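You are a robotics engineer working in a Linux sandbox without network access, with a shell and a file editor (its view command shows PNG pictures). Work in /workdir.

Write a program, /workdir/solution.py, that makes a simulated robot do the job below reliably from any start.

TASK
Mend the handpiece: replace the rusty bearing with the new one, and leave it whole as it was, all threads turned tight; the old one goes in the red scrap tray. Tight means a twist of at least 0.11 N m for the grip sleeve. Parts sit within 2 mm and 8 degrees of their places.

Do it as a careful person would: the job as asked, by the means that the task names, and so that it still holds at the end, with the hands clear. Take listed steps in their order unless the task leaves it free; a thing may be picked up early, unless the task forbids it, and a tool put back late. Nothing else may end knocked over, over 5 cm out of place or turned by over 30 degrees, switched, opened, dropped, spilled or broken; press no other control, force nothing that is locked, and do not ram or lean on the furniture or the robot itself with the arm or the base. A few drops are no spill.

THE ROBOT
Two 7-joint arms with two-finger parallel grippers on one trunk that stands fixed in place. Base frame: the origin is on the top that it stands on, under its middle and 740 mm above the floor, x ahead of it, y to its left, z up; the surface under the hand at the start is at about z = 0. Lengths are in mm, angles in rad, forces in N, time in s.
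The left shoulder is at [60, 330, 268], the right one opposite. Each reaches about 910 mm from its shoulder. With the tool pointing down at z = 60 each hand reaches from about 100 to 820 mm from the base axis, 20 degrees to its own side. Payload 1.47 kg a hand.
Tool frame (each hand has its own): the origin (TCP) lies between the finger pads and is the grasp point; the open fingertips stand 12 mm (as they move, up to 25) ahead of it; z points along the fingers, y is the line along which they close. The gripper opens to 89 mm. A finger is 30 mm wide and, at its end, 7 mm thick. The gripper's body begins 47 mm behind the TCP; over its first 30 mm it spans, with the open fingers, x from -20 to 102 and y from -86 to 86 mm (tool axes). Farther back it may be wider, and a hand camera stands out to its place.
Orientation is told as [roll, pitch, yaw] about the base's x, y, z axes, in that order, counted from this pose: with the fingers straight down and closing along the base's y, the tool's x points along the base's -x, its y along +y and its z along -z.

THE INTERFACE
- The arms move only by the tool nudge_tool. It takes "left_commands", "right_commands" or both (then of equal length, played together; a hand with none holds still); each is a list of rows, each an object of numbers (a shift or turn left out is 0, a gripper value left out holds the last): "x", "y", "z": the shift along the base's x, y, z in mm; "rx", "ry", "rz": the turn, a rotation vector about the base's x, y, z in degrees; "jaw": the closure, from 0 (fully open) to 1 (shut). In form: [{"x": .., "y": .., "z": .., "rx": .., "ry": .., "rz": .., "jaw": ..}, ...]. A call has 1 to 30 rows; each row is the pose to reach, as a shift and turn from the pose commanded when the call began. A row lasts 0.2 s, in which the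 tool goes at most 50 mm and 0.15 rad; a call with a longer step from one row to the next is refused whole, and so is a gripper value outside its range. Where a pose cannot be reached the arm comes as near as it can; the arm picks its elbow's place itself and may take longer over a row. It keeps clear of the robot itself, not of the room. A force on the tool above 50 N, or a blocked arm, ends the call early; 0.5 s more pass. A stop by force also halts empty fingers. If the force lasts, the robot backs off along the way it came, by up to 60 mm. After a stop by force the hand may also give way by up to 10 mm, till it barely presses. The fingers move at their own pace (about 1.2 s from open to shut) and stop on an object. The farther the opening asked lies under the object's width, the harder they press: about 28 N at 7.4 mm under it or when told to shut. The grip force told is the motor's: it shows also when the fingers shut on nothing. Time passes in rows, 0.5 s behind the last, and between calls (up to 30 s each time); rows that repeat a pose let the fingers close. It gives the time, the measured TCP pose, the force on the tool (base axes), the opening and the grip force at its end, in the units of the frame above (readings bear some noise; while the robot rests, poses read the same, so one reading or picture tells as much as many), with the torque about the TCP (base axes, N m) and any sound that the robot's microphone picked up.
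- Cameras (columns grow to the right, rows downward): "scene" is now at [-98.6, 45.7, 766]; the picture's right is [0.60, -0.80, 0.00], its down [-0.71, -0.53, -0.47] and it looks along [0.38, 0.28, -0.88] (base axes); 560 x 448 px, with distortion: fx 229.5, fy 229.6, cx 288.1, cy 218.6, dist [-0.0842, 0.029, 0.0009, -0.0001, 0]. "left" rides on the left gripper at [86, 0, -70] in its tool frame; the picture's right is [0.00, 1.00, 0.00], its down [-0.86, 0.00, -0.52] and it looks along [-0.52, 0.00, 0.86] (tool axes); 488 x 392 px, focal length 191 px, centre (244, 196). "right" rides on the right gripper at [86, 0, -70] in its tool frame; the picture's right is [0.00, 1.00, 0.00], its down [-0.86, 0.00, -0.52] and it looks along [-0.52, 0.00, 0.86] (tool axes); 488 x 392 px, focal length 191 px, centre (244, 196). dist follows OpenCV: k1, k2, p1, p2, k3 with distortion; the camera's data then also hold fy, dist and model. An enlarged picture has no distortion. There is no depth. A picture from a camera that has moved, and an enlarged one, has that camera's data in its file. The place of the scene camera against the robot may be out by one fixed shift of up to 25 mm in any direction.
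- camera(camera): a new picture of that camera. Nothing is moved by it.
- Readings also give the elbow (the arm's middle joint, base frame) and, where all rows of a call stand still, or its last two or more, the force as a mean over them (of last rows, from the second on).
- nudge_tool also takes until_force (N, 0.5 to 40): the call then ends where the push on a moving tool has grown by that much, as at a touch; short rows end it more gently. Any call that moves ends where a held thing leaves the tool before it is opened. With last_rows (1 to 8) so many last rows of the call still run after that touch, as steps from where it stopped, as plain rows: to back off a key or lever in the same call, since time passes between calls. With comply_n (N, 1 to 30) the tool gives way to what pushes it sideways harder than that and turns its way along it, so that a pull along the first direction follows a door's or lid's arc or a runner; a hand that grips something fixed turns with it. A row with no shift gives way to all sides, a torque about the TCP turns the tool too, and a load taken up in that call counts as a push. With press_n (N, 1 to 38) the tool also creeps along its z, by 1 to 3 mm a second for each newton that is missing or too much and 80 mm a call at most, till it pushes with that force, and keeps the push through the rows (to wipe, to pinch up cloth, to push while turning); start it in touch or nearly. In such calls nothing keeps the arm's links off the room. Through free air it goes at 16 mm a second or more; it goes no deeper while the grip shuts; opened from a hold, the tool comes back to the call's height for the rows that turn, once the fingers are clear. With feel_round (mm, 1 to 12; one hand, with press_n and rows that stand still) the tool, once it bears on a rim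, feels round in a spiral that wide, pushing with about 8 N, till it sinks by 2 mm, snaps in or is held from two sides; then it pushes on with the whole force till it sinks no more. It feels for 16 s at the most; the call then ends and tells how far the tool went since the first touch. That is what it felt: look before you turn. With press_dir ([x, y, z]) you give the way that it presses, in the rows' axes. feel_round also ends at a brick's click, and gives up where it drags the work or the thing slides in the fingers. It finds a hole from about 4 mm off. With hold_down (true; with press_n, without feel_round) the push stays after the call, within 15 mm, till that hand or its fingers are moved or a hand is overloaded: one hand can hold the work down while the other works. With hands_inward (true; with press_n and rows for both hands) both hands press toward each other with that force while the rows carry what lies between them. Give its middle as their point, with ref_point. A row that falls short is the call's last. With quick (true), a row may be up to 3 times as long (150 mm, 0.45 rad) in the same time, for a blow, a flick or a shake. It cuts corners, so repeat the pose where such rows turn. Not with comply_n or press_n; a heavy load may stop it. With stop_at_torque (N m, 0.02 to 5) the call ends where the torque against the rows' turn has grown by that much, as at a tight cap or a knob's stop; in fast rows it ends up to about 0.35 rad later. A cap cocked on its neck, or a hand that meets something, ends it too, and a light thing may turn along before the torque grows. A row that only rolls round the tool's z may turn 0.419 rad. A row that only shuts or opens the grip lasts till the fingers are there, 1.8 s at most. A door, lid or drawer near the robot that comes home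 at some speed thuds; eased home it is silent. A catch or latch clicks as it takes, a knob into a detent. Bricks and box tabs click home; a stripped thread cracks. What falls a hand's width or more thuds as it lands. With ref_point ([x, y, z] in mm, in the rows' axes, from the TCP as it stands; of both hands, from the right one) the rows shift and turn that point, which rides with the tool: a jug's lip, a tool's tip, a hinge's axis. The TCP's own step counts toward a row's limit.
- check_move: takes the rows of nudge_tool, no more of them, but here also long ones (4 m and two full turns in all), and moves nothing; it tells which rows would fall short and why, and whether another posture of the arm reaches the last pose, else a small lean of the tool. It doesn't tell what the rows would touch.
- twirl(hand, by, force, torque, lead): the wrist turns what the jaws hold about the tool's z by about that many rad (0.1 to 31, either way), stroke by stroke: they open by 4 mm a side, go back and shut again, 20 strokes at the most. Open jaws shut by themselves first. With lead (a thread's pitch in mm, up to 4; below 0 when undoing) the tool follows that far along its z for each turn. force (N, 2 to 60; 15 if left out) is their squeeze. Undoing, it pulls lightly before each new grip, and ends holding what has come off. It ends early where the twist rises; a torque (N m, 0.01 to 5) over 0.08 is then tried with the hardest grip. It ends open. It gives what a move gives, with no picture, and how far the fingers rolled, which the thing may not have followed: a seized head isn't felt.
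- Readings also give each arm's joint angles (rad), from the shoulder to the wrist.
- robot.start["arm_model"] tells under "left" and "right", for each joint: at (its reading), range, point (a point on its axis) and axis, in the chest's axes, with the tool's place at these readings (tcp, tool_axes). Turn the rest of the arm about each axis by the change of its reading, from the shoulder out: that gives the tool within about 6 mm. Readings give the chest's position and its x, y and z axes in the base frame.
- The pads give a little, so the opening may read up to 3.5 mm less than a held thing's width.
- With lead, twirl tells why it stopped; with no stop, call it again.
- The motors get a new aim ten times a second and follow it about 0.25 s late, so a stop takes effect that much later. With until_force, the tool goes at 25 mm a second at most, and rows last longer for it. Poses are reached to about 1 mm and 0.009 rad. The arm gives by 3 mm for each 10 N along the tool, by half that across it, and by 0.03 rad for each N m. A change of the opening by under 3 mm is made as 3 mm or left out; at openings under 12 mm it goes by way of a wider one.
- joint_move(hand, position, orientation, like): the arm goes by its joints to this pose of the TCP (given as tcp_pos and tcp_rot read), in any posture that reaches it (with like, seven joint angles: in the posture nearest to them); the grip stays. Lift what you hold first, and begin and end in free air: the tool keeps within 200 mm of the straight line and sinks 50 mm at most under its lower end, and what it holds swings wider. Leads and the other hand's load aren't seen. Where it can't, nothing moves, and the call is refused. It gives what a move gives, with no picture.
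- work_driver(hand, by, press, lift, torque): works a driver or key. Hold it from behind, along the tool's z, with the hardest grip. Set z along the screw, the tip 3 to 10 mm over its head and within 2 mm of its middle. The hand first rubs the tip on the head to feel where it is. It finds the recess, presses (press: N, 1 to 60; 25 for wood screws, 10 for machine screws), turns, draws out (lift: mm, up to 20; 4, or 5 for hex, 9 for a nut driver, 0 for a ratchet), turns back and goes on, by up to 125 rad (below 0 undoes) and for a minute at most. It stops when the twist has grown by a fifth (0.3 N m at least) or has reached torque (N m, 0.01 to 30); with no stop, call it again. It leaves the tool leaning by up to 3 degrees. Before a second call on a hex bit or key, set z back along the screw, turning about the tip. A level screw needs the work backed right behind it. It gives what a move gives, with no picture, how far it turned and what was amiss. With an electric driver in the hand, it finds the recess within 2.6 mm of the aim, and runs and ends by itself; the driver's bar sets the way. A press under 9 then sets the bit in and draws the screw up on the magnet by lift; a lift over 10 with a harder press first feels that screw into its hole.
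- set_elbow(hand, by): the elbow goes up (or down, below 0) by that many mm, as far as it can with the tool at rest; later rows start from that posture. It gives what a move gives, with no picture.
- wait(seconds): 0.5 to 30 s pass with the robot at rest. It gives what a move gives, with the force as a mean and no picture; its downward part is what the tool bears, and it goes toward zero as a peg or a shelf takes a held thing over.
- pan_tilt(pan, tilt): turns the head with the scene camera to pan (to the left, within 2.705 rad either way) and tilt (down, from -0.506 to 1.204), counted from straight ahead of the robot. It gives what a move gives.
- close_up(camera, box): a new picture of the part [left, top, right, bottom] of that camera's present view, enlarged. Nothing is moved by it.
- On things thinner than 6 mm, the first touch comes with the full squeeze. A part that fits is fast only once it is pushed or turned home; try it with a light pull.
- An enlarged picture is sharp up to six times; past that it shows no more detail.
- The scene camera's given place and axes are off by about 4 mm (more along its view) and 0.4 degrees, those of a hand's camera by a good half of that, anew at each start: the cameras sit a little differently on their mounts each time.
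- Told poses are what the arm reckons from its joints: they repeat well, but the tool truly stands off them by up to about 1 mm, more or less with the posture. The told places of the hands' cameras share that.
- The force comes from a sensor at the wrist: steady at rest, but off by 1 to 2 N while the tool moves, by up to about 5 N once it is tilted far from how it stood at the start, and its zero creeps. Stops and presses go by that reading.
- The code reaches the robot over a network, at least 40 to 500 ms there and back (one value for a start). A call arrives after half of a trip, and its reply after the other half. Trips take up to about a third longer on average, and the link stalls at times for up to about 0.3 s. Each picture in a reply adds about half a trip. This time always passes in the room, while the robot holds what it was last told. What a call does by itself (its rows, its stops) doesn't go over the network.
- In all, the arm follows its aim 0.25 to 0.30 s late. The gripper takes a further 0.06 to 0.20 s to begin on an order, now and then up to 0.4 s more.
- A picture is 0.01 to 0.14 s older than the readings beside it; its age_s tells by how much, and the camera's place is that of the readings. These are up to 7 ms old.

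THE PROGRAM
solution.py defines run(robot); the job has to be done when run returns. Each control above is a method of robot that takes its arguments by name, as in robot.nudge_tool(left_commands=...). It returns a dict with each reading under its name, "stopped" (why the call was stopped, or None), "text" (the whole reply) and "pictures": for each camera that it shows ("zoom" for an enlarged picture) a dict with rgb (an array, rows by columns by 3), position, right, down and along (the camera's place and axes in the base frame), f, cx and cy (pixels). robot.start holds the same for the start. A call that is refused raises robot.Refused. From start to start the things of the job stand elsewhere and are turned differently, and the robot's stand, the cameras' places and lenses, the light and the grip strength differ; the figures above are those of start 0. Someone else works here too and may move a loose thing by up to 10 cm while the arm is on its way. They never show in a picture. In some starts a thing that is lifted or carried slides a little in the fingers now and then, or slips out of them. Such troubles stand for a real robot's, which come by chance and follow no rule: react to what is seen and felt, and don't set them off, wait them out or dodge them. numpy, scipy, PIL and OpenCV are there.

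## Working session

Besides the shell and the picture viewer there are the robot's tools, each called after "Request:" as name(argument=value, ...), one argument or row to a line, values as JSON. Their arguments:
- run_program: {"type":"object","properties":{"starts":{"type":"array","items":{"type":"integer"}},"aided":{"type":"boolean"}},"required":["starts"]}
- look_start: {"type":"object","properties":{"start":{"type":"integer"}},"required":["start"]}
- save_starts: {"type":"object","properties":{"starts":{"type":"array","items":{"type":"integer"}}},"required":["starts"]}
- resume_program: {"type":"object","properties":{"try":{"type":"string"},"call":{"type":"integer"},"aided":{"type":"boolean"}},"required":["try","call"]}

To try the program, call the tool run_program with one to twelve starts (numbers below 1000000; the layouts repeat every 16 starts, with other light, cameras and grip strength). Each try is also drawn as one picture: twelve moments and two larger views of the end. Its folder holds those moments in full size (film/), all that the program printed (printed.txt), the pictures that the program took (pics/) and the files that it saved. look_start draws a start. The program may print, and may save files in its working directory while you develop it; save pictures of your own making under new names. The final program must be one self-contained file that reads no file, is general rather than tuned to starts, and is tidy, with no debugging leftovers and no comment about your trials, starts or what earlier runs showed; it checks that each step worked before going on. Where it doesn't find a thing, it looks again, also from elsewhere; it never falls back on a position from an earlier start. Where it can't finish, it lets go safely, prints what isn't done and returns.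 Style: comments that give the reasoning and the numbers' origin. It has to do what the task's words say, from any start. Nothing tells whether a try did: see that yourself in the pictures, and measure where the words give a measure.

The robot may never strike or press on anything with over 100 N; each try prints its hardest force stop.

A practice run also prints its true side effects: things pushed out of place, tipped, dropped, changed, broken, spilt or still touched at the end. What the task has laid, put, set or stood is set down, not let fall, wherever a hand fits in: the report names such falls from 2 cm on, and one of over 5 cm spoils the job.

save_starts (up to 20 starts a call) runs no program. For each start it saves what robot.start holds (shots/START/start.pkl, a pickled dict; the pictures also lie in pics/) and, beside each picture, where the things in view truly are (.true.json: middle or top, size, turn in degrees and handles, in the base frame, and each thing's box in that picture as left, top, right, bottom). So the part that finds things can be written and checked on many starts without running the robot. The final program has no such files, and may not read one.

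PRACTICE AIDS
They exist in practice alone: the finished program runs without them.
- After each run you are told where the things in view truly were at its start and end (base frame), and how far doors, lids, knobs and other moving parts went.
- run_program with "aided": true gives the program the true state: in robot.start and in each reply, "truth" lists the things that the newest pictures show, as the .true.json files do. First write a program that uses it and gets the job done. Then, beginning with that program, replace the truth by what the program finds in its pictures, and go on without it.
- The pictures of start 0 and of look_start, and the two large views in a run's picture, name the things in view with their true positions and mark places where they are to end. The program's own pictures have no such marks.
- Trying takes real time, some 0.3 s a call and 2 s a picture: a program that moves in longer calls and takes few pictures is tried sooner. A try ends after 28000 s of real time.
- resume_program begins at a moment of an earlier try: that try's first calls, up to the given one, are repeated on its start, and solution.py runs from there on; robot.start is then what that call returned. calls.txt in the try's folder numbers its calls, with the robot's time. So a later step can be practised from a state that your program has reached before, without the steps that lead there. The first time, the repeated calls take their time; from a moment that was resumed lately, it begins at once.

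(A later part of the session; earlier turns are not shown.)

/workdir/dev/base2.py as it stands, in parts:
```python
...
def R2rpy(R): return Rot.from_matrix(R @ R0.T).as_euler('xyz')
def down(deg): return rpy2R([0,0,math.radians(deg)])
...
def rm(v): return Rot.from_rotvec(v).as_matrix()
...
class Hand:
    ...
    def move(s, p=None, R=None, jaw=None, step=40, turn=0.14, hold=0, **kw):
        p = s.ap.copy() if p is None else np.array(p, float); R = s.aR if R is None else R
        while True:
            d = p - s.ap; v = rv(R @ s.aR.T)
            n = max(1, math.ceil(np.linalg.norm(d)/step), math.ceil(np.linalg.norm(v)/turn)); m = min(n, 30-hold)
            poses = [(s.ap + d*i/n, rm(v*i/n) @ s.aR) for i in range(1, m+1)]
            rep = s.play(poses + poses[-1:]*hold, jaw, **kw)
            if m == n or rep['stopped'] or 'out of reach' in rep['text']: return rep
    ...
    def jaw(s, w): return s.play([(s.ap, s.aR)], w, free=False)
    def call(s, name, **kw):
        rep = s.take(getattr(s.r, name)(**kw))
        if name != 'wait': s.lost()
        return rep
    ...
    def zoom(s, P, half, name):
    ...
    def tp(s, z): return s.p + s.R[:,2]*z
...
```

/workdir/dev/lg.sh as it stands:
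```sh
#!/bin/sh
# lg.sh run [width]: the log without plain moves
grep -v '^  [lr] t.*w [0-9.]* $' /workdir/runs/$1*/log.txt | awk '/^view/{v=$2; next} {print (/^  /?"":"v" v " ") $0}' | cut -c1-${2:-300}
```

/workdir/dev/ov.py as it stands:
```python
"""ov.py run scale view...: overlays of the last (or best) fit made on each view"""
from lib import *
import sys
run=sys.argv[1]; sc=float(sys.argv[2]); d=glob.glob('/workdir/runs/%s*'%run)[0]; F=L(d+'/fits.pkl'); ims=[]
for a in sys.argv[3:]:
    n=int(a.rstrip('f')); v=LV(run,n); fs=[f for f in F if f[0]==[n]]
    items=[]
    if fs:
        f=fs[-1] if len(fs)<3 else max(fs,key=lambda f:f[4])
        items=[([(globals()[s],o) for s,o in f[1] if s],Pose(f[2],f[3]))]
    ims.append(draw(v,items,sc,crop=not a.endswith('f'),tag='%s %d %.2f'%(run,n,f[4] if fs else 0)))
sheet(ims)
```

```bash
cd /workdir; dev/lg.sh 031_start3 420
```

```text
   TRUE new bearing [284, 269, 21] tilt 0; grip sleeve [265, 172, 118] tilt 0; dust cap [265, 172, 156] tilt 0; scrap [196, 107, 4] tilt None
   TRUE red scrap tray [196, 107, 10] tilt 0; yellow lower cast [249, -57, 17] tilt 0; parts board [310, 261, 13] tilt 0; handpiece leaflet [584, 172, 133] tilt 0
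v2 holder [556.0, 8.0, 0.0] 0.53 [572.79, 20.04, 0.0] 0.13
   TRUE trimming bur [265, 172, 169] tilt 0
v3 holder [264.0, 168.0, 0.0] 0.33 [264.76, 171.05, 0.0] 0.68
v3 board [310.0, 260.0, 0.0] 0.76
v3 tray [196.0, 106.0, 0.0] 0.85
v4 board fits [0.16, 0.22, 0.76, 0.27]
v4 ==== step remove bur 0
   TRUE upper articulator frame [403, -100, 10] tilt 0; black mounting plate [250, -152, 7] tilt 0
v5 first [262.62, 168.78, 0.0] 0.71
v11 fits [[262.34, 169.03, 0.79], [265.49, 168.27, 0.68], [268.48, 170.12, 0.64], [268.94, 172.89, 0.74], [265.87, 174.7, 0.44], [263.68, 175.05, 0.39]]
v11 mount [264.82, 172.0, -3.44, 1.81, 0.05] [264.85, 172.62, 0.01] [0.87, -2.12] 0.73 [-3.45, 1.18, -0.35] [-4.22, -0.06, -0.37]
v12 axis [-0.39, 0.17, 0.0] 0.71
v13 height bur [0.23, -0.18, 143.15] 0.39
   TRUE trimming bur [265, 172, 170] tilt 0
   TRUE trimming bur [265, 172, 171] tilt 0
v13 ease 0.0 203.1:0.1(0) 204.6:0.3(0) 205.6:0.2(0)
   TRUE trimming bur [265, 172, 190] tilt 0
   TRUE trimming bur [264, 173, 202] tilt 0
   TRUE trimming bur [265, 172, 204] tilt 0
   TRUE trimming bur [326, 272, 204] tilt 0
v14 board again [309.95, 261.78, 0.0] 0.84
v15 board fits [0.14, 0.16, 0.72, 0.22]
   TRUE trimming bur [326, 273, 67] tilt 0
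v16 held bur [-0.28, 0.07, 60.2] tilt [0.64, -0.04] 0.6
v17 block [-0.14, 0.38, 0.0] 0.5
   TRUE trimming bur [326, 274, 58] tilt 0
   TRUE trimming bur [326, 273, 57] tilt 0
   TRUE trimming bur [327, 273, 36] tilt 0
v17 bur in block 10.2
v17 ==== step remove dust cap 0
v18 axis [-0.1, 0.07, 0.0] 0.78
v19 height dust cap [0.25, -0.17, 151.51] 0.8
   TRUE dust cap [265, 172, 164] tilt 0
  l t102 c72 [265.4, 171.9, 183.6] b-38 tilt [1.0, -2.0] F [-4.4, 2.2, -2.0] q137 [0.7, -0.1, 0.0] w 13.1 heard: pop
v19 ease 0.0 176.0:0.0(1) 176.0:-5.6(2) 176.0:-7.9(3) 176.0:-10.3(4) 176.0:-12.9(2) 183.6:-2.0(5)
   TRUE dust cap [265, 172, 169] tilt 0
   TRUE dust cap [265, 172, 170] tilt 0
   TRUE dust cap [265, 172, 171] tilt 0
v19 ease 0.0 189.0:-0.3(0) 190.5:-0.4(0) 191.3:-0.2(0)
   TRUE dust cap [265, 172, 184] tilt 0
v19 spot cost 115.01 [374.0, 136.0]
   TRUE dust cap [265, 172, 218] tilt 0
   TRUE dust cap [374, 136, 218] tilt 0
   TRUE dust cap [374, 136, 219] tilt 0
v20 spot cost 115.19 [304.0, 64.0]
   TRUE dust cap [303, 64, 218] tilt 0; lower articulator frame [300, -270, 14] tilt 0; cross bar [435, -270, 4] tilt 0
   TRUE dust cap [303, 64, 36] tilt 0
v21 held dust cap [-1.82, -0.0, 26.2] tilt [0.48, -0.1] 0.74
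   TRUE dust cap [305, 63, 20] tilt 0
   TRUE dust cap [305, 63, 5] tilt 0
v21 set down dust cap -1.29
v21 ==== step remove grip sleeve 0
v22 axis [-0.26, -0.09, 0.0] 0.75
v23 height grip sleeve [-0.27, 0.01, 86.42] 0.86
   TRUE grip sleeve [265, 172, 121] tilt 0
  l t216 c101 [264.9, 172.2, 124.1] b165 tilt [2.0, 7.0] F [0.3, 0.4, -0.3] q137 [-0.1, 0.8, 3.0] w 35.9 fingers rolled: -17.82 | strokes: 7
   TRUE grip sleeve [265, 172, 126] tilt 0
  l t233 c102 [264.9, 171.6, 129.3] b165 tilt [-3.0, 8.0] F [0.2, 0.5, -0.5] q137 [-0.2, 0.9, 2.9] w 22.8 fingers rolled: -3.142 | strokes: 2 | stopped: it has come off its thread and is still held
   TRUE grip sleeve [265, 172, 127] tilt 0
   TRUE grip sleeve [265, 172, 128] tilt 0
   TRUE grip sleeve [265, 172, 130] tilt 0
v23 ease 0.0 129.3:-0.5(0) 130.4:-0.4(0) 131.2:-0.5(0) 133.0:-0.4(0)
   TRUE grip sleeve [264, 172, 197] tilt 0
   TRUE grip sleeve [265, 173, 209] tilt 0
v23 spot cost 115.05 [378.0, 152.0]
   TRUE grip sleeve [265, 172, 235] tilt 0
   TRUE grip sleeve [341, 155, 233] tilt 0
   TRUE grip sleeve [378, 152, 233] tilt 0
   TRUE brass collar [265, 172, 133] tilt 0; rusty bearing [265, 172, 127] tilt 0
v24 spot cost 154.91 [410.0, 226.0]
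   TRUE grip sleeve [409, 226, 232] tilt 0
   TRUE grip sleeve [410, 226, 61] tilt 0
v25 held grip sleeve [0.11, -0.12, 36.29] tilt [1.99, 0.18] 0.68
   TRUE grip sleeve [410, 226, 45] tilt 0
   TRUE grip sleeve [410, 226, 32] tilt 0
v25 set down grip sleeve 1.01
v25 ==== step remove collar 0
v26 axis [0.09, 0.04, 0.0] 0.75
v27 height collar [0.17, -0.24, 129.69] 0.65
   TRUE brass collar [265, 172, 134] tilt 0
   TRUE brass collar [265, 172, 135] tilt 0
v27 ease 0.0 155.4:0.3(1) 156.6:-0.1(0) 157.8:0.1(0)
   TRUE brass collar [265, 173, 168] tilt 0
   TRUE brass collar [264, 173, 180] tilt 0
v27 spot cost 115.05 [372.0, 130.0]
   TRUE brass collar [265, 172, 216] tilt 0
   TRUE brass collar [372, 130, 216] tilt 0
   TRUE brass collar [371, 130, 216] tilt 0
v28 spot cost 153.61 [358.0, 50.0]
   TRUE brass collar [356, 50, 216] tilt 1; articulator leaflet [629, -270, 133] tilt 0
   TRUE brass collar [358, 50, 33] tilt 1
   TRUE brass collar [358, 50, 34] tilt 0
   TRUE brass collar [358, 50, 33] tilt 0
   TRUE brass collar [358, 50, 34] tilt 1
   TRUE pin table [366, -386, 15] tilt 0; red post [414, -386, 50] tilt 0
v29 held collar [-0.42, -0.02, 26.4] tilt [-0.32, -0.08] 0.89
   TRUE brass collar [357, 50, 18] tilt 1
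   TRUE brass collar [358, 50, 18] tilt 1
   TRUE brass collar [358, 50, 18] tilt 0
   TRUE brass collar [358, 50, 4] tilt 0
v29 set down collar 0.0
v29 ==== step remove rusty bearing 0
v30 axis [-0.16, -0.08, -0.0] 0.74
v31 height rusty bearing [0.22, -0.21, 124.85] 0.71
   TRUE rusty bearing [265, 172, 129] tilt 0
   TRUE rusty bearing [265, 172, 132] tilt 0
   TRUE rusty bearing [265, 172, 135] tilt 0
   TRUE rusty bearing [265, 172, 137] tilt 0
   TRUE rusty bearing [265, 172, 139] tilt 0
   TRUE rusty bearing [265, 172, 142] tilt 0
   TRUE rusty bearing [265, 172, 144] tilt 0
v31 ease 0.6 141.9:-0.2(1) 142.4:-6.8(3) 144.8:-8.2(3) 147.5:-9.2(3) 150.1:-9.1(1) 152.5:-9.5(1) 154.6:-8.4(3) 157.1:-9.4(1) 159.6:-8.2(3)
   TRUE rusty bearing [265, 172, 145] tilt 0
v32 height rusty bearing [0.22, -0.01, 142.2] 0.65
   TRUE rusty bearing [265, 172, 148] tilt 0
   TRUE rusty bearing [265, 172, 150] tilt 0
   TRUE rusty bearing [265, 172, 153] tilt 0
   TRUE rusty bearing [265, 172, 155] tilt 0
   TRUE rusty bearing [265, 172, 158] tilt 0
v32 ease 0.6 160.0:0.1(0) 160.6:-5.6(4) 163.2:-7.9(3) 165.9:-9.5(1) 168.3:-8.0(3) 170.7:-9.0(1) 173.2:-7.4(3)
   TRUE rusty bearing [265, 172, 159] tilt 0
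v33 height rusty bearing [0.21, -0.0, 156.17] 0.7
   TRUE rusty bearing [265, 172, 161] tilt 0
   TRUE rusty bearing [266, 172, 165] tilt 0
   TRUE rusty bearing [265, 172, 168] tilt 0
v33 ease 0.6 178.6:0.1(1) 178.8:-7.3(3) 181.1:-8.7(1) 185.3:0.1(0) 188.1:0.3(0)
   TRUE rusty bearing [265, 172, 181] tilt 0
   TRUE rusty bearing [266, 172, 218] tilt 0
   TRUE rusty bearing [196, 106, 218] tilt 0
v34 tray again [196.0, 108.0, 0.0] 0.82
   TRUE rusty bearing [196, 106, 38] tilt 0
   TRUE rusty bearing [196, 105, 38] tilt 0
v35 held rusty bearing [0.28, 0.02, 22.43] tilt [0.01, -0.06] 0.66
   TRUE rusty bearing [196, 106, 22] tilt 0
   TRUE rusty bearing [196, 106, 23] tilt 0
   TRUE rusty bearing [196, 106, 9] tilt 0
v35 set down rusty bearing 6.57
   TRUE rusty bearing [196, 106, 10] tilt 0
   TRUE rusty bearing [196, 108, 7] tilt 0
v36 ==== step install new bearing 0
v37 board again [309.72, 260.53, 0.0] 0.7
v38 board fits [0.13, 0.19, 0.72, 0.18]
v39 pick new bearing [-0.3, -0.19, 0.0] 0.85
   TRUE new bearing [284, 268, 21] tilt 0
   TRUE new bearing [284, 268, 43] tilt 0
   TRUE new bearing [283, 269, 218] tilt 0
   TRUE new bearing [264, 172, 219] tilt 0
   TRUE new bearing [264, 173, 219] tilt 0
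v40 held new bearing [-0.81, -0.02, 22.1] tilt [0.35, -0.2] 0.93
   TRUE new bearing [265, 172, 179] tilt 0
v41 axis [-0.08, 0.1, 0.0] 0.71
   TRUE new bearing [265, 172, 169] tilt 0
   TRUE new bearing [265, 172, 163] tilt 0
v41 entry new bearing [0.0, -0.0, 0.0] 159.8
   TRUE new bearing [265, 172, 162] tilt 1
   TRUE new bearing [265, 172, 161] tilt 1
   TRUE new bearing [265, 172, 160] tilt 2
v41 ease 0.4 181.9:0.0(0) 181.5:5.9(3) 180.1:8.6(5) 178.9:9.7(4)
   TRUE new bearing [265, 172, 159] tilt 2
   TRUE new bearing [265, 172, 157] tilt 1
   TRUE new bearing [265, 172, 155] tilt 1
   TRUE new bearing [265, 172, 153] tilt 1
   TRUE new bearing [265, 172, 151] tilt 1
   TRUE new bearing [265, 172, 149] tilt 1
   TRUE new bearing [265, 172, 147] tilt 1
   TRUE new bearing [265, 172, 145] tilt 1
   TRUE new bearing [265, 172, 143] tilt 1
   TRUE new bearing [265, 172, 141] tilt 0
   TRUE new bearing [265, 172, 138] tilt 1
   TRUE new bearing [265, 172, 136] tilt 1
   TRUE new bearing [265, 172, 134] tilt 1
   TRUE new bearing [265, 172, 133] tilt 1
   TRUE new bearing [265, 172, 131] tilt 1
   TRUE new bearing [265, 172, 129] tilt 0
   TRUE new bearing [265, 172, 127] tilt 0
v41 ease 0.6 178.5:3.4(2) 178.0:7.4(2) 176.1:11.7(5) 174.3:9.6(3) 172.4:10.1(1) 170.2:8.5(1) 168.2:10.6(1) 165.8:10.4(1) 163.7:10.0(2) 161.5:8.8(1) 159.7:10.5(2) 157.2:8.9(0) 155.2:10.4(2) 153.1:10.5(1) 150.0:6.2(2) 148.0:9.2(0) 146.2:10.3(3) 143.5:9.3(4)
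v41 down new bearing 121.1
v42 height new bearing [-0.24, 0.18, 123.88] 0.57
v42 ==== step install collar 0
v43 pick collar [-0.48, 0.5, 0.0] 0.87
   TRUE brass collar [358, 50, 26] tilt 0
   TRUE brass collar [357, 50, 215] tilt 0
   TRUE brass collar [265, 172, 215] tilt 0
v44 held collar [-0.02, -0.04, 26.8] tilt [-0.12, 0.19] 0.89
   TRUE brass collar [265, 172, 180] tilt 0
   TRUE brass collar [266, 172, 180] tilt 0
v45 axis [-0.34, 0.01, 0.0] 0.69
   TRUE brass collar [264, 172, 170] tilt 0
   TRUE brass collar [265, 171, 170] tilt 0
   TRUE brass collar [265, 172, 160] tilt 0
v45 entry collar [0.0, -0.0, 0.0] None
   TRUE brass collar [265, 172, 137] tilt 0
   TRUE brass collar [265, 172, 133] tilt 0
v45 down collar 129.1
v46 height collar [0.25, -0.11, 129.27] 0.69
v46 ==== step install grip sleeve 0
v47 pick grip sleeve [-0.07, 0.05, 0.0] 0.82
   TRUE grip sleeve [410, 226, 54] tilt 0
   TRUE grip sleeve [409, 226, 234] tilt 0
   TRUE grip sleeve [265, 173, 231] tilt 1
   TRUE grip sleeve [266, 173, 230] tilt 1
v48 held grip sleeve [9.27, 2.13, 35.67] tilt [-2.3, -1.81] 0.44
   TRUE grip sleeve [259, 166, 204] tilt 1
   TRUE grip sleeve [258, 166, 204] tilt 1
v49 axis [0.02, 0.31, 0.0] 0.65
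   TRUE grip sleeve [258, 167, 195] tilt 1
   TRUE grip sleeve [258, 166, 195] tilt 1
   TRUE grip sleeve [259, 167, 195] tilt 1
   TRUE grip sleeve [258, 167, 194] tilt 0
   TRUE grip sleeve [258, 167, 193] tilt 0
v49 entry grip sleeve [0.0, 0.0, 0.0] 164.38
   TRUE grip sleeve [261, 165, 193] tilt 0
   TRUE grip sleeve [257, 170, 193] tilt 0
   TRUE grip sleeve [261, 165, 193] tilt 1
v49 ease 0.4 200.1:0.6(0) 200.2:2.8(0) 200.0:5.2(1) 199.9:6.5(1)
   TRUE grip sleeve [258, 167, 193] tilt 0
   TRUE grip sleeve [259, 168, 195] tilt 1
   TRUE grip sleeve [259, 168, 192] tilt 1
v49 entry grip sleeve [0.59, 0.81, 0.0] 163.67
   TRUE grip sleeve [262, 166, 192] tilt 1
   TRUE grip sleeve [258, 172, 190] tilt 1
   TRUE grip sleeve [262, 166, 188] tilt 1
v49 ease 0.4 199.3:0.4(1) 198.7:2.9(3) 197.1:-0.2(7) 195.2:0.0(1)
   TRUE grip sleeve [260, 168, 189] tilt 1
   TRUE grip sleeve [261, 168, 183] tilt 1
   TRUE grip sleeve [262, 167, 183] tilt 1
   TRUE grip sleeve [260, 171, 182] tilt 2
   TRUE grip sleeve [263, 168, 179] tilt 2
v49 ease 0.3 190.4:0.0(2) 190.0:3.7(4) 189.3:3.4(4) 186.4:0.9(4)
   TRUE grip sleeve [261, 170, 179] tilt 1
   TRUE grip sleeve [262, 170, 160] tilt 2
   TRUE grip sleeve [264, 168, 160] tilt 2
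   TRUE grip sleeve [261, 172, 160] tilt 2
   TRUE grip sleeve [264, 169, 158] tilt 3
   TRUE grip sleeve [262, 172, 157] tilt 3
   TRUE grip sleeve [264, 170, 154] tilt 3
v49 ease 0.3 167.4:0.4(3) 167.0:3.1(4) 166.7:3.5(4) 165.4:3.7(6) 164.4:2.3(7) 160.7:-0.7(4)
   TRUE brass collar [265, 172, 133] tilt 2; grip sleeve [263, 171, 154] tilt 2
   TRUE brass collar [265, 172, 133] tilt 0; grip sleeve [263, 171, 150] tilt 3
   TRUE new bearing [265, 172, 126] tilt 0; grip sleeve [264, 170, 150] tilt 4
   TRUE brass collar [265, 172, 133] tilt 1; grip sleeve [262, 172, 150] tilt 4
   TRUE new bearing [265, 172, 126] tilt 1; grip sleeve [264, 170, 146] tilt 5
   TRUE new bearing [265, 172, 127] tilt 0; brass collar [265, 172, 133] tilt 0; grip sleeve [263, 172, 147] tilt 6
   TRUE grip sleeve [264, 170, 144] tilt 5
v49 ease 0.3 157.1:0.1(1) 156.6:1.8(3) 156.7:1.9(5) 153.4:1.5(5) 153.8:-0.1(6) 150.7:0.5(5)
   TRUE grip sleeve [263, 171, 145] tilt 5
   TRUE grip sleeve [264, 172, 138] tilt 4
   TRUE grip sleeve [265, 171, 138] tilt 4
   TRUE grip sleeve [264, 173, 137] tilt 4
   TRUE grip sleeve [265, 171, 136] tilt 2
   TRUE grip sleeve [265, 173, 135] tilt 0
   TRUE new bearing [265, 172, 127] tilt 1; brass collar [265, 172, 133] tilt 1; grip sleeve [266, 172, 132] tilt 1
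v49 ease 0.3 144.9:0.6(1) 144.5:3.6(4) 144.3:-1.5(8) 142.8:4.4(4) 141.7:-0.1(7) 138.5:0.5(6)
   TRUE new bearing [265, 172, 127] tilt 0; brass collar [265, 172, 133] tilt 0; grip sleeve [264, 172, 133] tilt 1
   TRUE grip sleeve [265, 172, 122] tilt 0
   TRUE grip sleeve [265, 172, 121] tilt 0
v49 ease 0.3 128.2:0.7(1) 128.0:4.1(5) 127.8:-0.3(9) 127.7:10.9(9)
v49 down grip sleeve 92.18
v50 height grip sleeve [-0.22, -0.34, 89.22] 0.72
   TRUE grip sleeve [265, 172, 118] tilt 0
  l t733 c361 [264.7, 172.3, 121.9] b-69 tilt [-4.0, 18.0] F [-0.1, 0.6, -0.5] q137 [0.8, -0.1, -0.4] w 36.9 fingers rolled: 18.71 | strokes: 8 | stopped: the twist at the wrist rose to the torque asked for
v51 height grip sleeve [-0.24, -0.07, 85.92] 0.6
v51 twist -0.060:0.20
v51 ==== step install dust cap 0
v52 pick dust cap [0.74, -0.87, 0.0] 0.76
   TRUE dust cap [305, 63, 27] tilt 0
   TRUE dust cap [305, 64, 218] tilt 0
   TRUE dust cap [265, 172, 217] tilt 0
v53 held dust cap [-0.05, -0.04, 26.1] tilt [-0.29, 0.21] 0.82
   TRUE dust cap [265, 172, 181] tilt 0
v54 axis [-0.38, 0.42, 0.0] 0.71
   TRUE dust cap [265, 173, 171] tilt 0
   TRUE dust cap [265, 172, 161] tilt 0
v54 entry dust cap [0.0, -0.0, 0.0] None
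   TRUE dust cap [265, 172, 157] tilt 0
v54 down dust cap 152.3
v55 height dust cap [0.32, -0.11, 152.18] 0.68
v55 press from 186.2
   TRUE dust cap [265, 172, 156] tilt 0
  l t794 c407 [265.1, 172.4, 184.8] b-38 tilt [4.0, -3.0] F [-1.3, 5.0, 21.2] q137 [0.7, -0.0, 0.0] w 0.0 heard: snap
v55 ease 0.0 186.2:0.6(0) 186.1:2.7(0) 186.0:5.0(2) 186.0:7.1(3) 186.0:8.5(2) 185.9:12.1(3) 185.8:14.3(4) 185.8:15.5(3) 185.8:17.6(4) 185.7:19.8(5) 184.8:21.4(5) 184.8:22.8(3) 184.8:25.0(4) 184.8:27.4(5) 184.8:28.5(5) 184.8:31.7(5) 184.8:33.2(4) 184.8:35.4(5)
v55 pressed -1.2 snap
v56 height dust cap [0.07, -0.23, 150.67] 0.69
v56 ==== step install bur 0
v57 board again [310.48, 260.98, 0.0] 0.88
v58 board fits [0.2, 0.2, 0.71, 0.25]
   TRUE trimming bur [327, 273, 36] tilt 1
   TRUE trimming bur [327, 273, 67] tilt 1
   TRUE trimming bur [326, 273, 205] tilt 1
   TRUE trimming bur [263, 173, 204] tilt 1
   TRUE trimming bur [264, 173, 204] tilt 1
v60 held bur [-1.01, 0.5, 60.0] tilt [0.64, -0.54] 0.82
   TRUE trimming bur [267, 172, 203] tilt 1
   TRUE trimming bur [265, 172, 202] tilt 1
   TRUE trimming bur [266, 172, 203] tilt 1
v61 axis [0.03, 0.11, 0.0] 0.78
   TRUE trimming bur [265, 172, 192] tilt 1
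   TRUE trimming bur [266, 172, 192] tilt 1
   TRUE trimming bur [265, 172, 182] tilt 1
v61 entry bur [0.0, -0.0, 0.0] None
   TRUE trimming bur [265, 172, 173] tilt 1
   TRUE trimming bur [265, 172, 169] tilt 1
v61 ease 0.0 202.8:0.5(0) 202.8:2.6(1) 202.8:4.8(2) 202.8:6.8(2)
v61 down bur 142.81
   TRUE trimming bur [265, 172, 169] tilt 0
v62 height bur [0.01, -0.21, 143.7] 0.47
   TRUE trimming bur [265, 172, 169] tilt 1
   TRUE trimming bur [265, 172, 169] tilt 0
   TRUE trimming bur [265, 172, 169] tilt 1
v62 ease 0.0 203.7:-0.1(0) 203.6:2.4(0) 203.6:4.8(1) 203.6:6.9(2)
v62 down bur 143.5
   TRUE trimming bur [265, 172, 169] tilt 0
v63 height bur [0.18, -0.25, 143.4] 0.43
```

```bash
cd /workdir; for s in 1 6 12; do echo "=== $s"; dev/lg.sh 031_start$s/ 330 2>/dev/null | tail -32 || true; done; ls runs | tail -5
```

```text
=== 1
=== 6
=== 12
030_start3
031_start1
031_start12
031_start3
031_start6
```

```bash
cd /workdir; cat > dev/lg.sh <<'E'
#!/bin/sh
# lg.sh run [width] [T]: the log without plain moves (T: with truth)
grep -v '^  [lr] t.*w [0-9.]* $' /workdir/runs/$1/log.txt | grep -v "^   TRUE${3:+XX}" | awk '/^view/{v=$2; next} {print (/^  /?"":"v" v " ") $0}' | cut -c1-${2:-300}
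E
for s in 1 12; do echo "=== $s"; dev/lg.sh 031_start$s 330 | grep -v '^v[0-9]*  *File\|^  *\(~\|self\|raise\|return\|try\|Job\)' | tail -24; done; echo == 6; dev/lg.sh 031_start6 200 T | grep -v '^v[0-9]*  *File\|^  *\(~\|self\|raise\|return\|try\|Job\)'| tail -44 | head -26
```

```text
=== 1
v22 height dust cap [0.23, -0.18, 151.65] 0.74
v22 ease 0.0 176.1:0.0(2) 176.1:-2.9(1) 176.1:-8.4(2) 176.1:-10.9(4) 176.1:-14.8(2) 176.2:-17.3(2) 177.0:-18.9(3) 177.7:-19.2(3) 180.3:-18.5(2)
  l t173 c110 [268.2, 171.3, 191.3] b-37 tilt [4.0, -1.0] F [0.3, 0.1, -0.3] q137 [1.6, -0.8, 0.7] w 0.0 stopped in row 3 (left hand): the held thing left the tool; the commanded pose is now the measured one
v22 TROUBLE the dust cap is no longer in the fingers
v23 ==== step remove dust cap 2
v24 axis [0.14, 0.11, 0.0] 0.76
v25 height dust cap [0.23, -0.19, 151.64] 0.71
v25 ease 0.0 176.5:0.1(1) 176.5:-2.6(1) 176.5:-6.0(1) 176.5:-9.3(2) 176.5:-12.5(2) 176.6:-18.0(5) 177.8:-17.7(3) 179.1:-17.0(1)
v25 ease 0.0 179.1:-17.0(1) 180.2:-17.9(1) 180.8:-18.3(2) 182.6:-9.8(2)
  l t202 c132 [267.0, 172.0, 189.1] b-37 tilt [-1.0, -5.0] F [0.2, 0.2, -0.4] q137 [1.6, -0.8, 0.7] w 0.0 stopped in row 1 (left hand): the held thing left the tool; the commanded pose is now the measured one
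v25 TROUBLE the dust cap is no longer in the fingers
v26 Traceback (most recent call last):
  File "solution.py", line 1207, in run
  File "solution.py", line 1147, in run
  File "solution.py", line 1138, in work
  File "solution.py", line 1133, in persist
  File "solution.py", line 1127, in persist
  File "solution.py", line 1095, in remove
  File "solution.py", line 859, in take_off
    moved = self.ease(2.5, 30 if part is CAP else 12) or self.ease(2.5, 15, wring=0.4)
  File "solution.py", line 747, in ease
  File "solution.py", line 773, in check_hold
v26 <run_path>.Trouble: the dust cap is no longer in the fingers
v26 
=== 12
v30 height dust cap [0.26, -0.19, 151.54] 0.74
v30 ease 0.0 175.9:0.1(0) 175.9:-2.9(1) 175.9:-7.9(3) 175.9:-10.2(4) 175.9:-11.4(4) 175.9:-15.4(1) 176.0:-18.0(1) 177.5:-18.9(2) 179.0:-18.7(2)
  l t220 c120 [267.8, 170.5, 191.2] b-38 tilt [6.0, -4.0] F [-0.1, -0.3, 0.0] q137 [0.7, -0.0, 0.0] w 0.0 stopped in row 3 (left hand): the held thing left the tool; the commanded pose is now the measured one
v30 TROUBLE the dust cap is no longer in the fingers
v31 ==== step remove dust cap 2
v32 axis [-0.24, 0.06, 0.0] 0.73
v33 height dust cap [0.26, -0.18, 151.56] 0.75
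v33 ease 0.0 176.4:0.2(1) 176.4:-2.8(1) 176.4:-6.1(1) 176.4:-9.3(2) 176.4:-13.2(3) 176.4:-15.6(1) 176.7:-17.8(1) 178.1:-17.1(1) 179.0:-18.1(2)
v33 ease 0.0 179.0:-18.1(2) 179.9:-18.1(2) 180.8:-18.2(2) 181.3:-18.5(2)
  l t256 c143 [267.1, 169.7, 191.9] b-38 tilt [4.0, -3.0] F [-0.2, -0.2, -0.1] q137 [0.7, -0.0, 0.0] w 0.0 stopped in row 3 (left hand): the held thing left the tool; the commanded pose is now the measured one
v33 TROUBLE the dust cap is no longer in the fingers
v34 Traceback (most recent call last):
  File "solution.py", line 1207, in run
  File "solution.py", line 1147, in run
  File "solution.py", line 1138, in work
  File "solution.py", line 1133, in persist
  File "solution.py", line 1127, in persist
  File "solution.py", line 1095, in remove
  File "solution.py", line 859, in take_off
    moved = self.ease(2.5, 30 if part is CAP else 12) or self.ease(2.5, 15, wring=0.4)
  File "solution.py", line 747, in ease
  File "solution.py", line 773, in check_hold
v34 <run_path>.Trouble: the dust cap is no longer in the fingers
v34 
== 6
   TRUE trimming bur [355, 237, 52] tilt 1
   TRUE trimming bur [354, 238, 205] tilt 1
v18 ==== step remove bur 1
   TRUE trimming bur [353, 239, 205] tilt 1
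v19 board again [335.45, 231.0, 0.0] 0.88
v20 board fits [0.16, 0.15, 0.7, 0.17]
   TRUE trimming bur [355, 238, 68] tilt 1
   TRUE trimming bur [355, 238, 67] tilt 0
   TRUE trimming bur [354, 238, 67] tilt 0
v21 held bur [-3.55, 0.41, 59.62] tilt [2.65, -0.57] 0.64
   TRUE trimming bur [354, 238, 67] tilt 1
v22 block [-0.09, 0.1, 0.0] 0.4
   TRUE trimming bur [356, 238, 57] tilt 1
   TRUE trimming bur [356, 237, 57] tilt 1
   TRUE trimming bur [356, 237, 52] tilt 1
v22 bur in block 25.78
v22 TROUBLE the bur did not go into its block
   TRUE trimming bur [355, 237, 205] tilt 3
v23 ==== step remove bur 2
   TRUE trimming bur [353, 238, 204] tilt 3
v24 board again [335.2, 230.79, 0.0] 0.88
v25 board fits [0.16, 0.14, 0.67, 0.18]
   TRUE trimming bur [355, 237, 67] tilt 3
   TRUE trimming bur [356, 237, 68] tilt 2
   TRUE trimming bur [356, 236, 68] tilt 3
v26 held bur [-6.94, 0.96, 59.22] tilt [8.42, -0.26] 0.65
```

```bash
cd /workdir; dev/lg.sh 031_start6 200 T | sed -n 12,42p; grep -n "dust cap 0" -A22 runs/031_start12/log.txt | cut -c1-170 | head -30; ./py dev/ov.py 031_start6 1.3 16f 21f 26f; cp pics/m.png pics/m1.png;  ./py dev/ov.py 031_start3 1.3 48f 25f 60f; python3 -c "
import cv2,numpy as np
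cv2.imwrite('/workdir/pics/m.png',np.vstack([cv2.imread('/workdir/pics/m1.png')[:,:1270],cv2.imread('/workdir/pics/m.png')[:,:1270]]))"
```

```text
v11 mount [265.1, 171.96, 1.49, 0.95, 0.96] [265.25, 172.11, 0.09] [-0.9, -1.03] 0.69 [1.29, 0.89, 0.99] [-0.51, 0.84, -0.07]
v12 axis [-0.07, 0.06, -0.0] 0.65
v13 height bur [-0.2, 0.2, 142.29] 0.44
   TRUE trimming bur [265, 172, 171] tilt 0
   TRUE trimming bur [265, 172, 172] tilt 0
v13 ease 0.0 202.8:0.0(0) 204.6:-0.3(0) 205.4:-0.3(0)
   TRUE trimming bur [265, 172, 191] tilt 0
   TRUE trimming bur [265, 173, 203] tilt 0
   TRUE trimming bur [265, 172, 204] tilt 0
   TRUE trimming bur [351, 237, 205] tilt 0
v14 board again [334.91, 231.14, 0.0] 0.88
v15 board fits [0.16, 0.16, 0.67, 0.17]
   TRUE trimming bur [352, 239, 67] tilt 0
   TRUE trimming bur [354, 239, 67] tilt 0
   TRUE trimming bur [353, 239, 68] tilt 0
   TRUE trimming bur [353, 239, 67] tilt 0
v16 held bur [-2.1, 0.14, 59.71] tilt [3.18, -0.0] 0.66
v17 block [-0.46, -0.31, 0.0] 0.44
   TRUE trimming bur [355, 238, 58] tilt 0
   TRUE trimming bur [355, 238, 57] tilt 1
   TRUE trimming bur [354, 238, 52] tilt 1; parts board [334, 231, 13] tilt 0
v17 bur in block 25.48
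v17 TROUBLE the bur did not go into its block
   TRUE trimming bur [355, 237, 52] tilt 1
   TRUE trimming bur [354, 238, 205] tilt 1
v18 ==== step remove bur 1
   TRUE trimming bur [353, 239, 205] tilt 1
v19 board again [335.45, 231.0, 0.0] 0.88
v20 board fits [0.16, 0.15, 0.7, 0.17]
   TRUE trimming bur [355, 238, 68] tilt 1
   TRUE trimming bur [355, 238, 67] tilt 0
115:==== step remove dust cap 0
116-   TRUE trimming bur [393, 224, 36] tilt 0
117-  l t154 c79 [393.1, 223.7, 238.8] b-38 tilt [2.0, -1.0] F [0.2, -0.4, 0.0] q137 [0.6, -0.3, -0.2] w 18.8 
118-  l t156 c80 [264.8, 171.8, 236.8] b-38 tilt [3.0, 0.0] F [-0.1, -0.1, -0.2] q137 [0.7, -0.0, 0.0] w 18.8 
119-  l t158 c81 [265.3, 171.9, 237.0] b-38 tilt [-1.0, -1.0] F [0.0, -0.2, -0.1] q137 [0.7, -0.0, 0.0] w 26.8 
120-  l t159 c82 [264.9, 172.2, 222.1] b-38 tilt [-1.0, -1.0] F [-0.3, 0.2, -0.3] q137 [0.7, -0.0, 0.0] w 26.8 
121-view 26
122-axis [0.13, -0.09, -0.0] 0.72
123-view 27
124-height dust cap [0.26, -0.2, 151.61] 0.76
125-  l t163 c85 [265.0, 172.1, 222.3] b-38 tilt [-1.0, -1.0] F [-0.2, 0.1, -0.1] q137 [0.7, -0.0, 0.0] w 26.8 
126-  l t166 c86 [265.0, 171.9, 176.9] b-38 tilt [-1.0, -1.0] F [0.3, -0.2, 0.0] q137 [0.7, -0.0, 0.0] w 26.8 
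127-  l t168 c87 [265.0, 171.9, 177.0] b-38 tilt [-1.0, -1.0] F [0.2, -0.1, 0.1] q137 [0.7, -0.0, 0.0] w 13.2 
128-  l t169 c88 [265.0, 171.9, 177.0] b-38 tilt [-1.0, -1.0] F [0.8, -0.7, -2.8] q137 [0.7, -0.0, 0.0] w 13.2 
129-  l t171 c89 [265.0, 171.9, 177.0] b-38 tilt [-1.0, -1.0] F [1.3, -1.1, -6.0] q137 [0.7, -0.0, 0.0] w 13.2 
130-  l t173 c90 [265.0, 171.9, 177.0] b-38 tilt [-1.0, -1.0] F [1.6, -1.4, -9.3] q137 [0.7, -0.0, 0.0] w 13.2 
131-  l t174 c91 [265.0, 171.9, 177.0] b-38 tilt [-1.0, -1.0] F [2.5, -2.0, -11.9] q137 [0.7, -0.0, 0.0] w 13.2 
132-  l t176 c92 [265.1, 171.9, 177.0] b-38 tilt [-3.0, -1.0] F [1.2, -4.4, -15.2] q137 [0.7, -0.0, 0.0] w 13.2 
133-  l t177 c93 [265.1, 171.8, 177.1] b-38 tilt [-4.0, 0.0] F [0.7, -1.6, -17.8] q137 [0.7, -0.0, 0.0] w 13.2 
134-  l t179 c94 [265.2, 171.8, 177.9] b-38 tilt [-4.0, 0.0] F [0.6, -1.8, -19.0] q137 [0.7, -0.0, 0.0] w 13.2 
135-  l t181 c95 [265.2, 172.2, 179.1] b-38 tilt [-4.0, 0.0] F [0.2, -1.9, -18.6] q137 [0.7, -0.0, 0.0] w 13.2 
136-  l t182 c96 [265.0, 172.2, 180.1] b-38 tilt [-4.0, 0.0] F [0.4, -1.8, -18.3] q137 [0.7, -0.0, 0.0] w 13.2 
137-ease 0.0 177.0:0.1(0) 177.0:-2.8(1) 177.0:-6.0(1) 177.0:-9.3(2) 177.0:-11.9(3) 177.0:-15.2(4) 177.1:-17.8(1) 177.9:-19.0(2) 179.1:-18.6(2) 180.1:-18.3(2)
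```

View /workdir/pics/m.png

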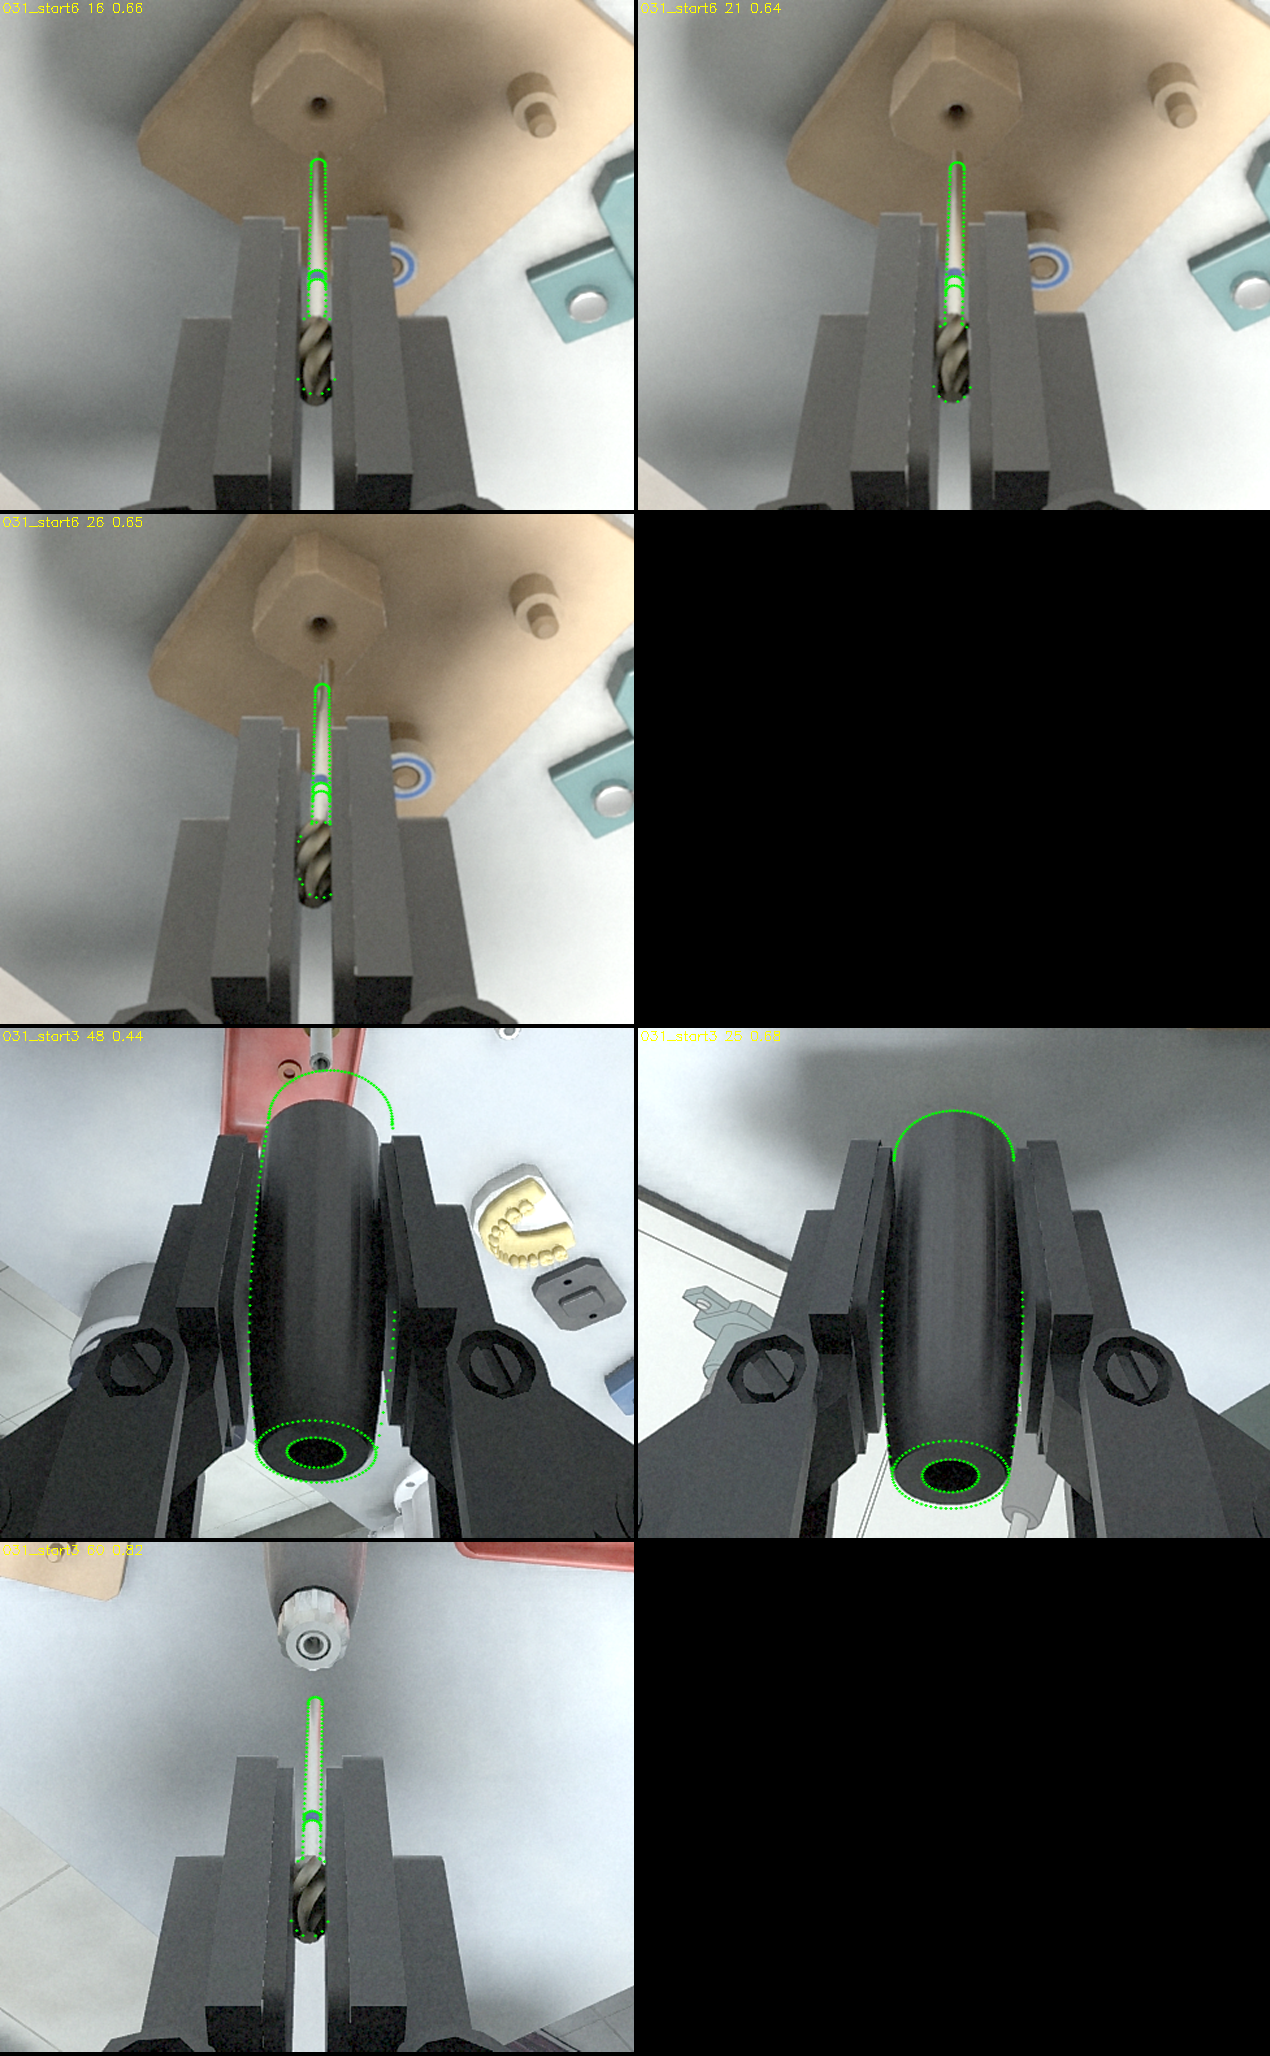

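```bash
cd /workdir
cat dev/base2.py > solution.py; cat >> solution.py <<'E'
def run(robot):
    a = Hand(robot,'left')
    def sh(t): print(t, a.p, 'yaw %.0f'%np.degrees(R2rpy(a.R)[2]), a.F, a.T[2], a.w, a.g, a.last.get('heard') or '', [(t['centre'],t['yaw']) for t in a.last.get('truth',[]) if 'cap' in t['name']])
    sh('start')
    R=a.aR.copy()
    for k in range(3):
        a.move(a.ap+[0.12*a.F[0],0.12*a.F[1],1.2], hold=2, free=False); sh('pull')
    for k in range(10):
        dz=np.clip((17+a.F[2])*0.3,0,1.5)
        a.move(a.ap+[0.12*a.F[0],0.12*a.F[1],dz], rm([0,0,np.radians(35*(-1)**k)])@R, hold=2, free=False); sh('both')
        if a.w<5 or a.last.get('heard'): break
    a.zoom(a.tp(20),40,'z')
E
```

```text
(no output)
```

Request:
resume_program(
  try="runs/031_start12",
  call=87,
  aided=true,
)

```text
start 12: the program ran to its end; ended at 187 s after 9 calls; force stops 0; side effects: none; picture: runs/032_start12/film.png
truly, at the start (base frame, mm): grip sleeve middle [265.0, 172.0, 118.0], turned -90.0 degrees; dust cap middle [265.0, 172.0, 156.0], turned -90.0 degrees; scrap top [265.0, 59.0, 4.0], turned -90.0 degrees; red scrap tray middle [265.0, 59.0, 10.0], turned -90.0 degrees
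truly, at the end (base frame, mm): grip sleeve middle [265.0, 172.0, 118.0], turned -90.0 degrees; dust cap middle [265.0, 172.0, 156.0], turned -136.0 degrees; scrap top [265.0, 59.0, 4.0], turned -90.0 degrees; red scrap tray middle [265.0, 59.0, 10.0], turned -90.0 degrees; parts board middle [373.0, 222.0, 13.0], turned -85.0 degrees; yellow lower cast middle [249.0, -57.0, 17.0], turned -90.0 degrees; handpiece leaflet middle [584.0, 172.0, 133.0], turned -90.0 degrees; upper articulator frame middle [403.0, -100.0, 10.0], turned -90.0 degrees; black mounting plate middle [250.0, -152.0, 7.0], turned -90.0 degrees
start [264.9 172.2 177. ] yaw 142 [ 0.2 -0.1  0.1] 0.01 13.2 28.3  [([265.0, 172.0, 156.0], -90.0)]
pull [264.9 172.2 177. ] yaw 142 [ 0.8 -0.7 -2.8] 0.0 13.2 28.0  [([265.0, 172.0, 156.0], -90.0)]
pull [264.9 172.2 177. ] yaw 142 [ 1.2 -1.  -5.9] 0.0 13.2 27.8  [([265.0, 172.0, 156.0], -90.0)]
pull [264.9 172.2 177. ] yaw 142 [ 1.6 -1.4 -9.3] 0.01 13.2 28.1  [([265.0, 172.0, 156.0], -90.0)]
both [265.  172.1 178.1] yaw 177 [ -1.   -3.1 -11.6] 0.02 12.8 28.0  [([265.0, 172.0, 156.0], -71.0)]
both [265.1 172.1 178.9] yaw 107 [  1.1   2.5 -11.8] 0.01 13.2 27.7  [([265.0, 172.0, 156.0], -131.0)]
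both [265.1 172.2 180.7] yaw 177 [  1.   -1.3 -12.7] 0.0 12.8 28.8  [([265.0, 172.0, 156.0], -81.0)]
both [265.2 172.1 181.8] yaw 107 [ -3.4   1.2 -10.8] 0.02 12.8 28.3  [([265.0, 172.0, 156.0], -138.0)]
both [265.6 171.3 187. ] yaw 131 [ 0.  -0.2  0.2] 0.01 0.0 22.2  [([265.0, 172.0, 156.0], -136.0)]
```

```bash
cd /workdir; cat dev/base2.py > solution.py; cat >> solution.py <<'E'
def run(robot):
    a = Hand(robot,'left')
    def sh(t): print(t, a.p, 'yaw %.0f'%np.degrees(R2rpy(a.R)[2]), a.F, a.T[2], a.w, a.g, a.last.get('heard') or '', [(t['centre'],t['yaw']) for t in a.last.get('truth',[]) if 'cap' in t['name'] or 'sleeve' in t['name']])
    a.jaw(38)
    a.move([264.9,172.1,177], down(142-90))
    a.move([264.9,172.1,122], step=6, hold=1); a.jaw(0); sh('grip')
    for k in range(7):
        a.call('twirl', hand='left', by=-2.6, force=30, lead=-1); sh('twirl'); print('    ', a.last['text'].split('\n')[-2:], a.last['stopped'])
        if a.last.get('heard'): break
        a.jaw(38); a.move(None, down(142-90)); a.jaw(0)
    a.jaw(38); a.move([264.9,172.1,190], step=10, hold=1)
    a.zoom(np.array([265,172,152.]),30,'z')
E
```

```text
(no output)
```

Request:
resume_program(
  try="runs/031_start12",
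  call=87,
  aided=true,
)

```text
start 12: the program ran to its end; ended at 236 s after 16 calls; force stops 0; side effects: none; picture: runs/033_start12/film.png
truly, at the start (base frame, mm): grip sleeve middle [265.0, 172.0, 118.0], turned -90.0 degrees; dust cap middle [265.0, 172.0, 156.0], turned -90.0 degrees; scrap top [265.0, 59.0, 4.0], turned -90.0 degrees; red scrap tray middle [265.0, 59.0, 10.0], turned -90.0 degrees
truly, at the end (base frame, mm): new bearing middle [355.0, 242.0, 21.0], turned -85.0 degrees; trimming bur middle [393.0, 224.0, 36.0], turned -93.0 degrees; grip sleeve middle [265.0, 172.0, 119.0], turned -72.0 degrees; dust cap middle [265.0, 172.0, 156.0], turned -85.0 degrees; scrap top [265.0, 59.0, 4.0], turned -90.0 degrees; red scrap tray middle [265.0, 59.0, 10.0], turned -90.0 degrees; parts board middle [373.0, 222.0, 13.0], turned -85.0 degrees; yellow lower cast middle [249.0, -57.0, 17.0], turned -90.0 degrees; handpiece leaflet middle [584.0, 172.0, 133.0], turned -90.0 degrees; upper articulator frame middle [403.0, -100.0, 10.0], turned -90.0 degrees; black mounting plate middle [250.0, -152.0, 7.0], turned -90.0 degrees
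grip [265.1 172.5 121.8] yaw 52 [-0.3 -0.3  0. ] 0.04 23.2 28.0  [([265.0, 172.0, 118.0], -90.0), ([265.0, 172.0, 156.0], -90.0)]
twirl [264.7 172.2 122.2] yaw -160 [ 0.   0.2 -0.3] 0.01 35.2 0.0  [([265.0, 172.0, 118.0], 58.0), ([265.0, 172.0, 156.0], -90.0)]
     ['fingers rolled: -2.601', 'strokes: 3'] None
twirl [265.1 172.  122.5] yaw -159 [-0.2 -0.5 -0.1] 0.01 35.5 0.0  [([265.0, 172.0, 119.0], -153.0), ([265.0, 172.0, 156.0], -90.0)]
     ['fingers rolled: -2.601', 'strokes: 2'] None
twirl [264.8 172.2 122.8] yaw 134 [-0.2 -0.5 -0.3] 0.02 24.0 27.5 pop [([265.0, 172.0, 119.0], -72.0), ([265.0, 172.0, 156.0], -85.0)]
     ['strokes: 2', 'stopped: it has come off its thread and is still held'] it has come off its thread and is still held
```

```bash
cd /workdir
./py dev/ov.py 031_start3 2.2 13 62 23 51 48
```

```text
(no output)
```

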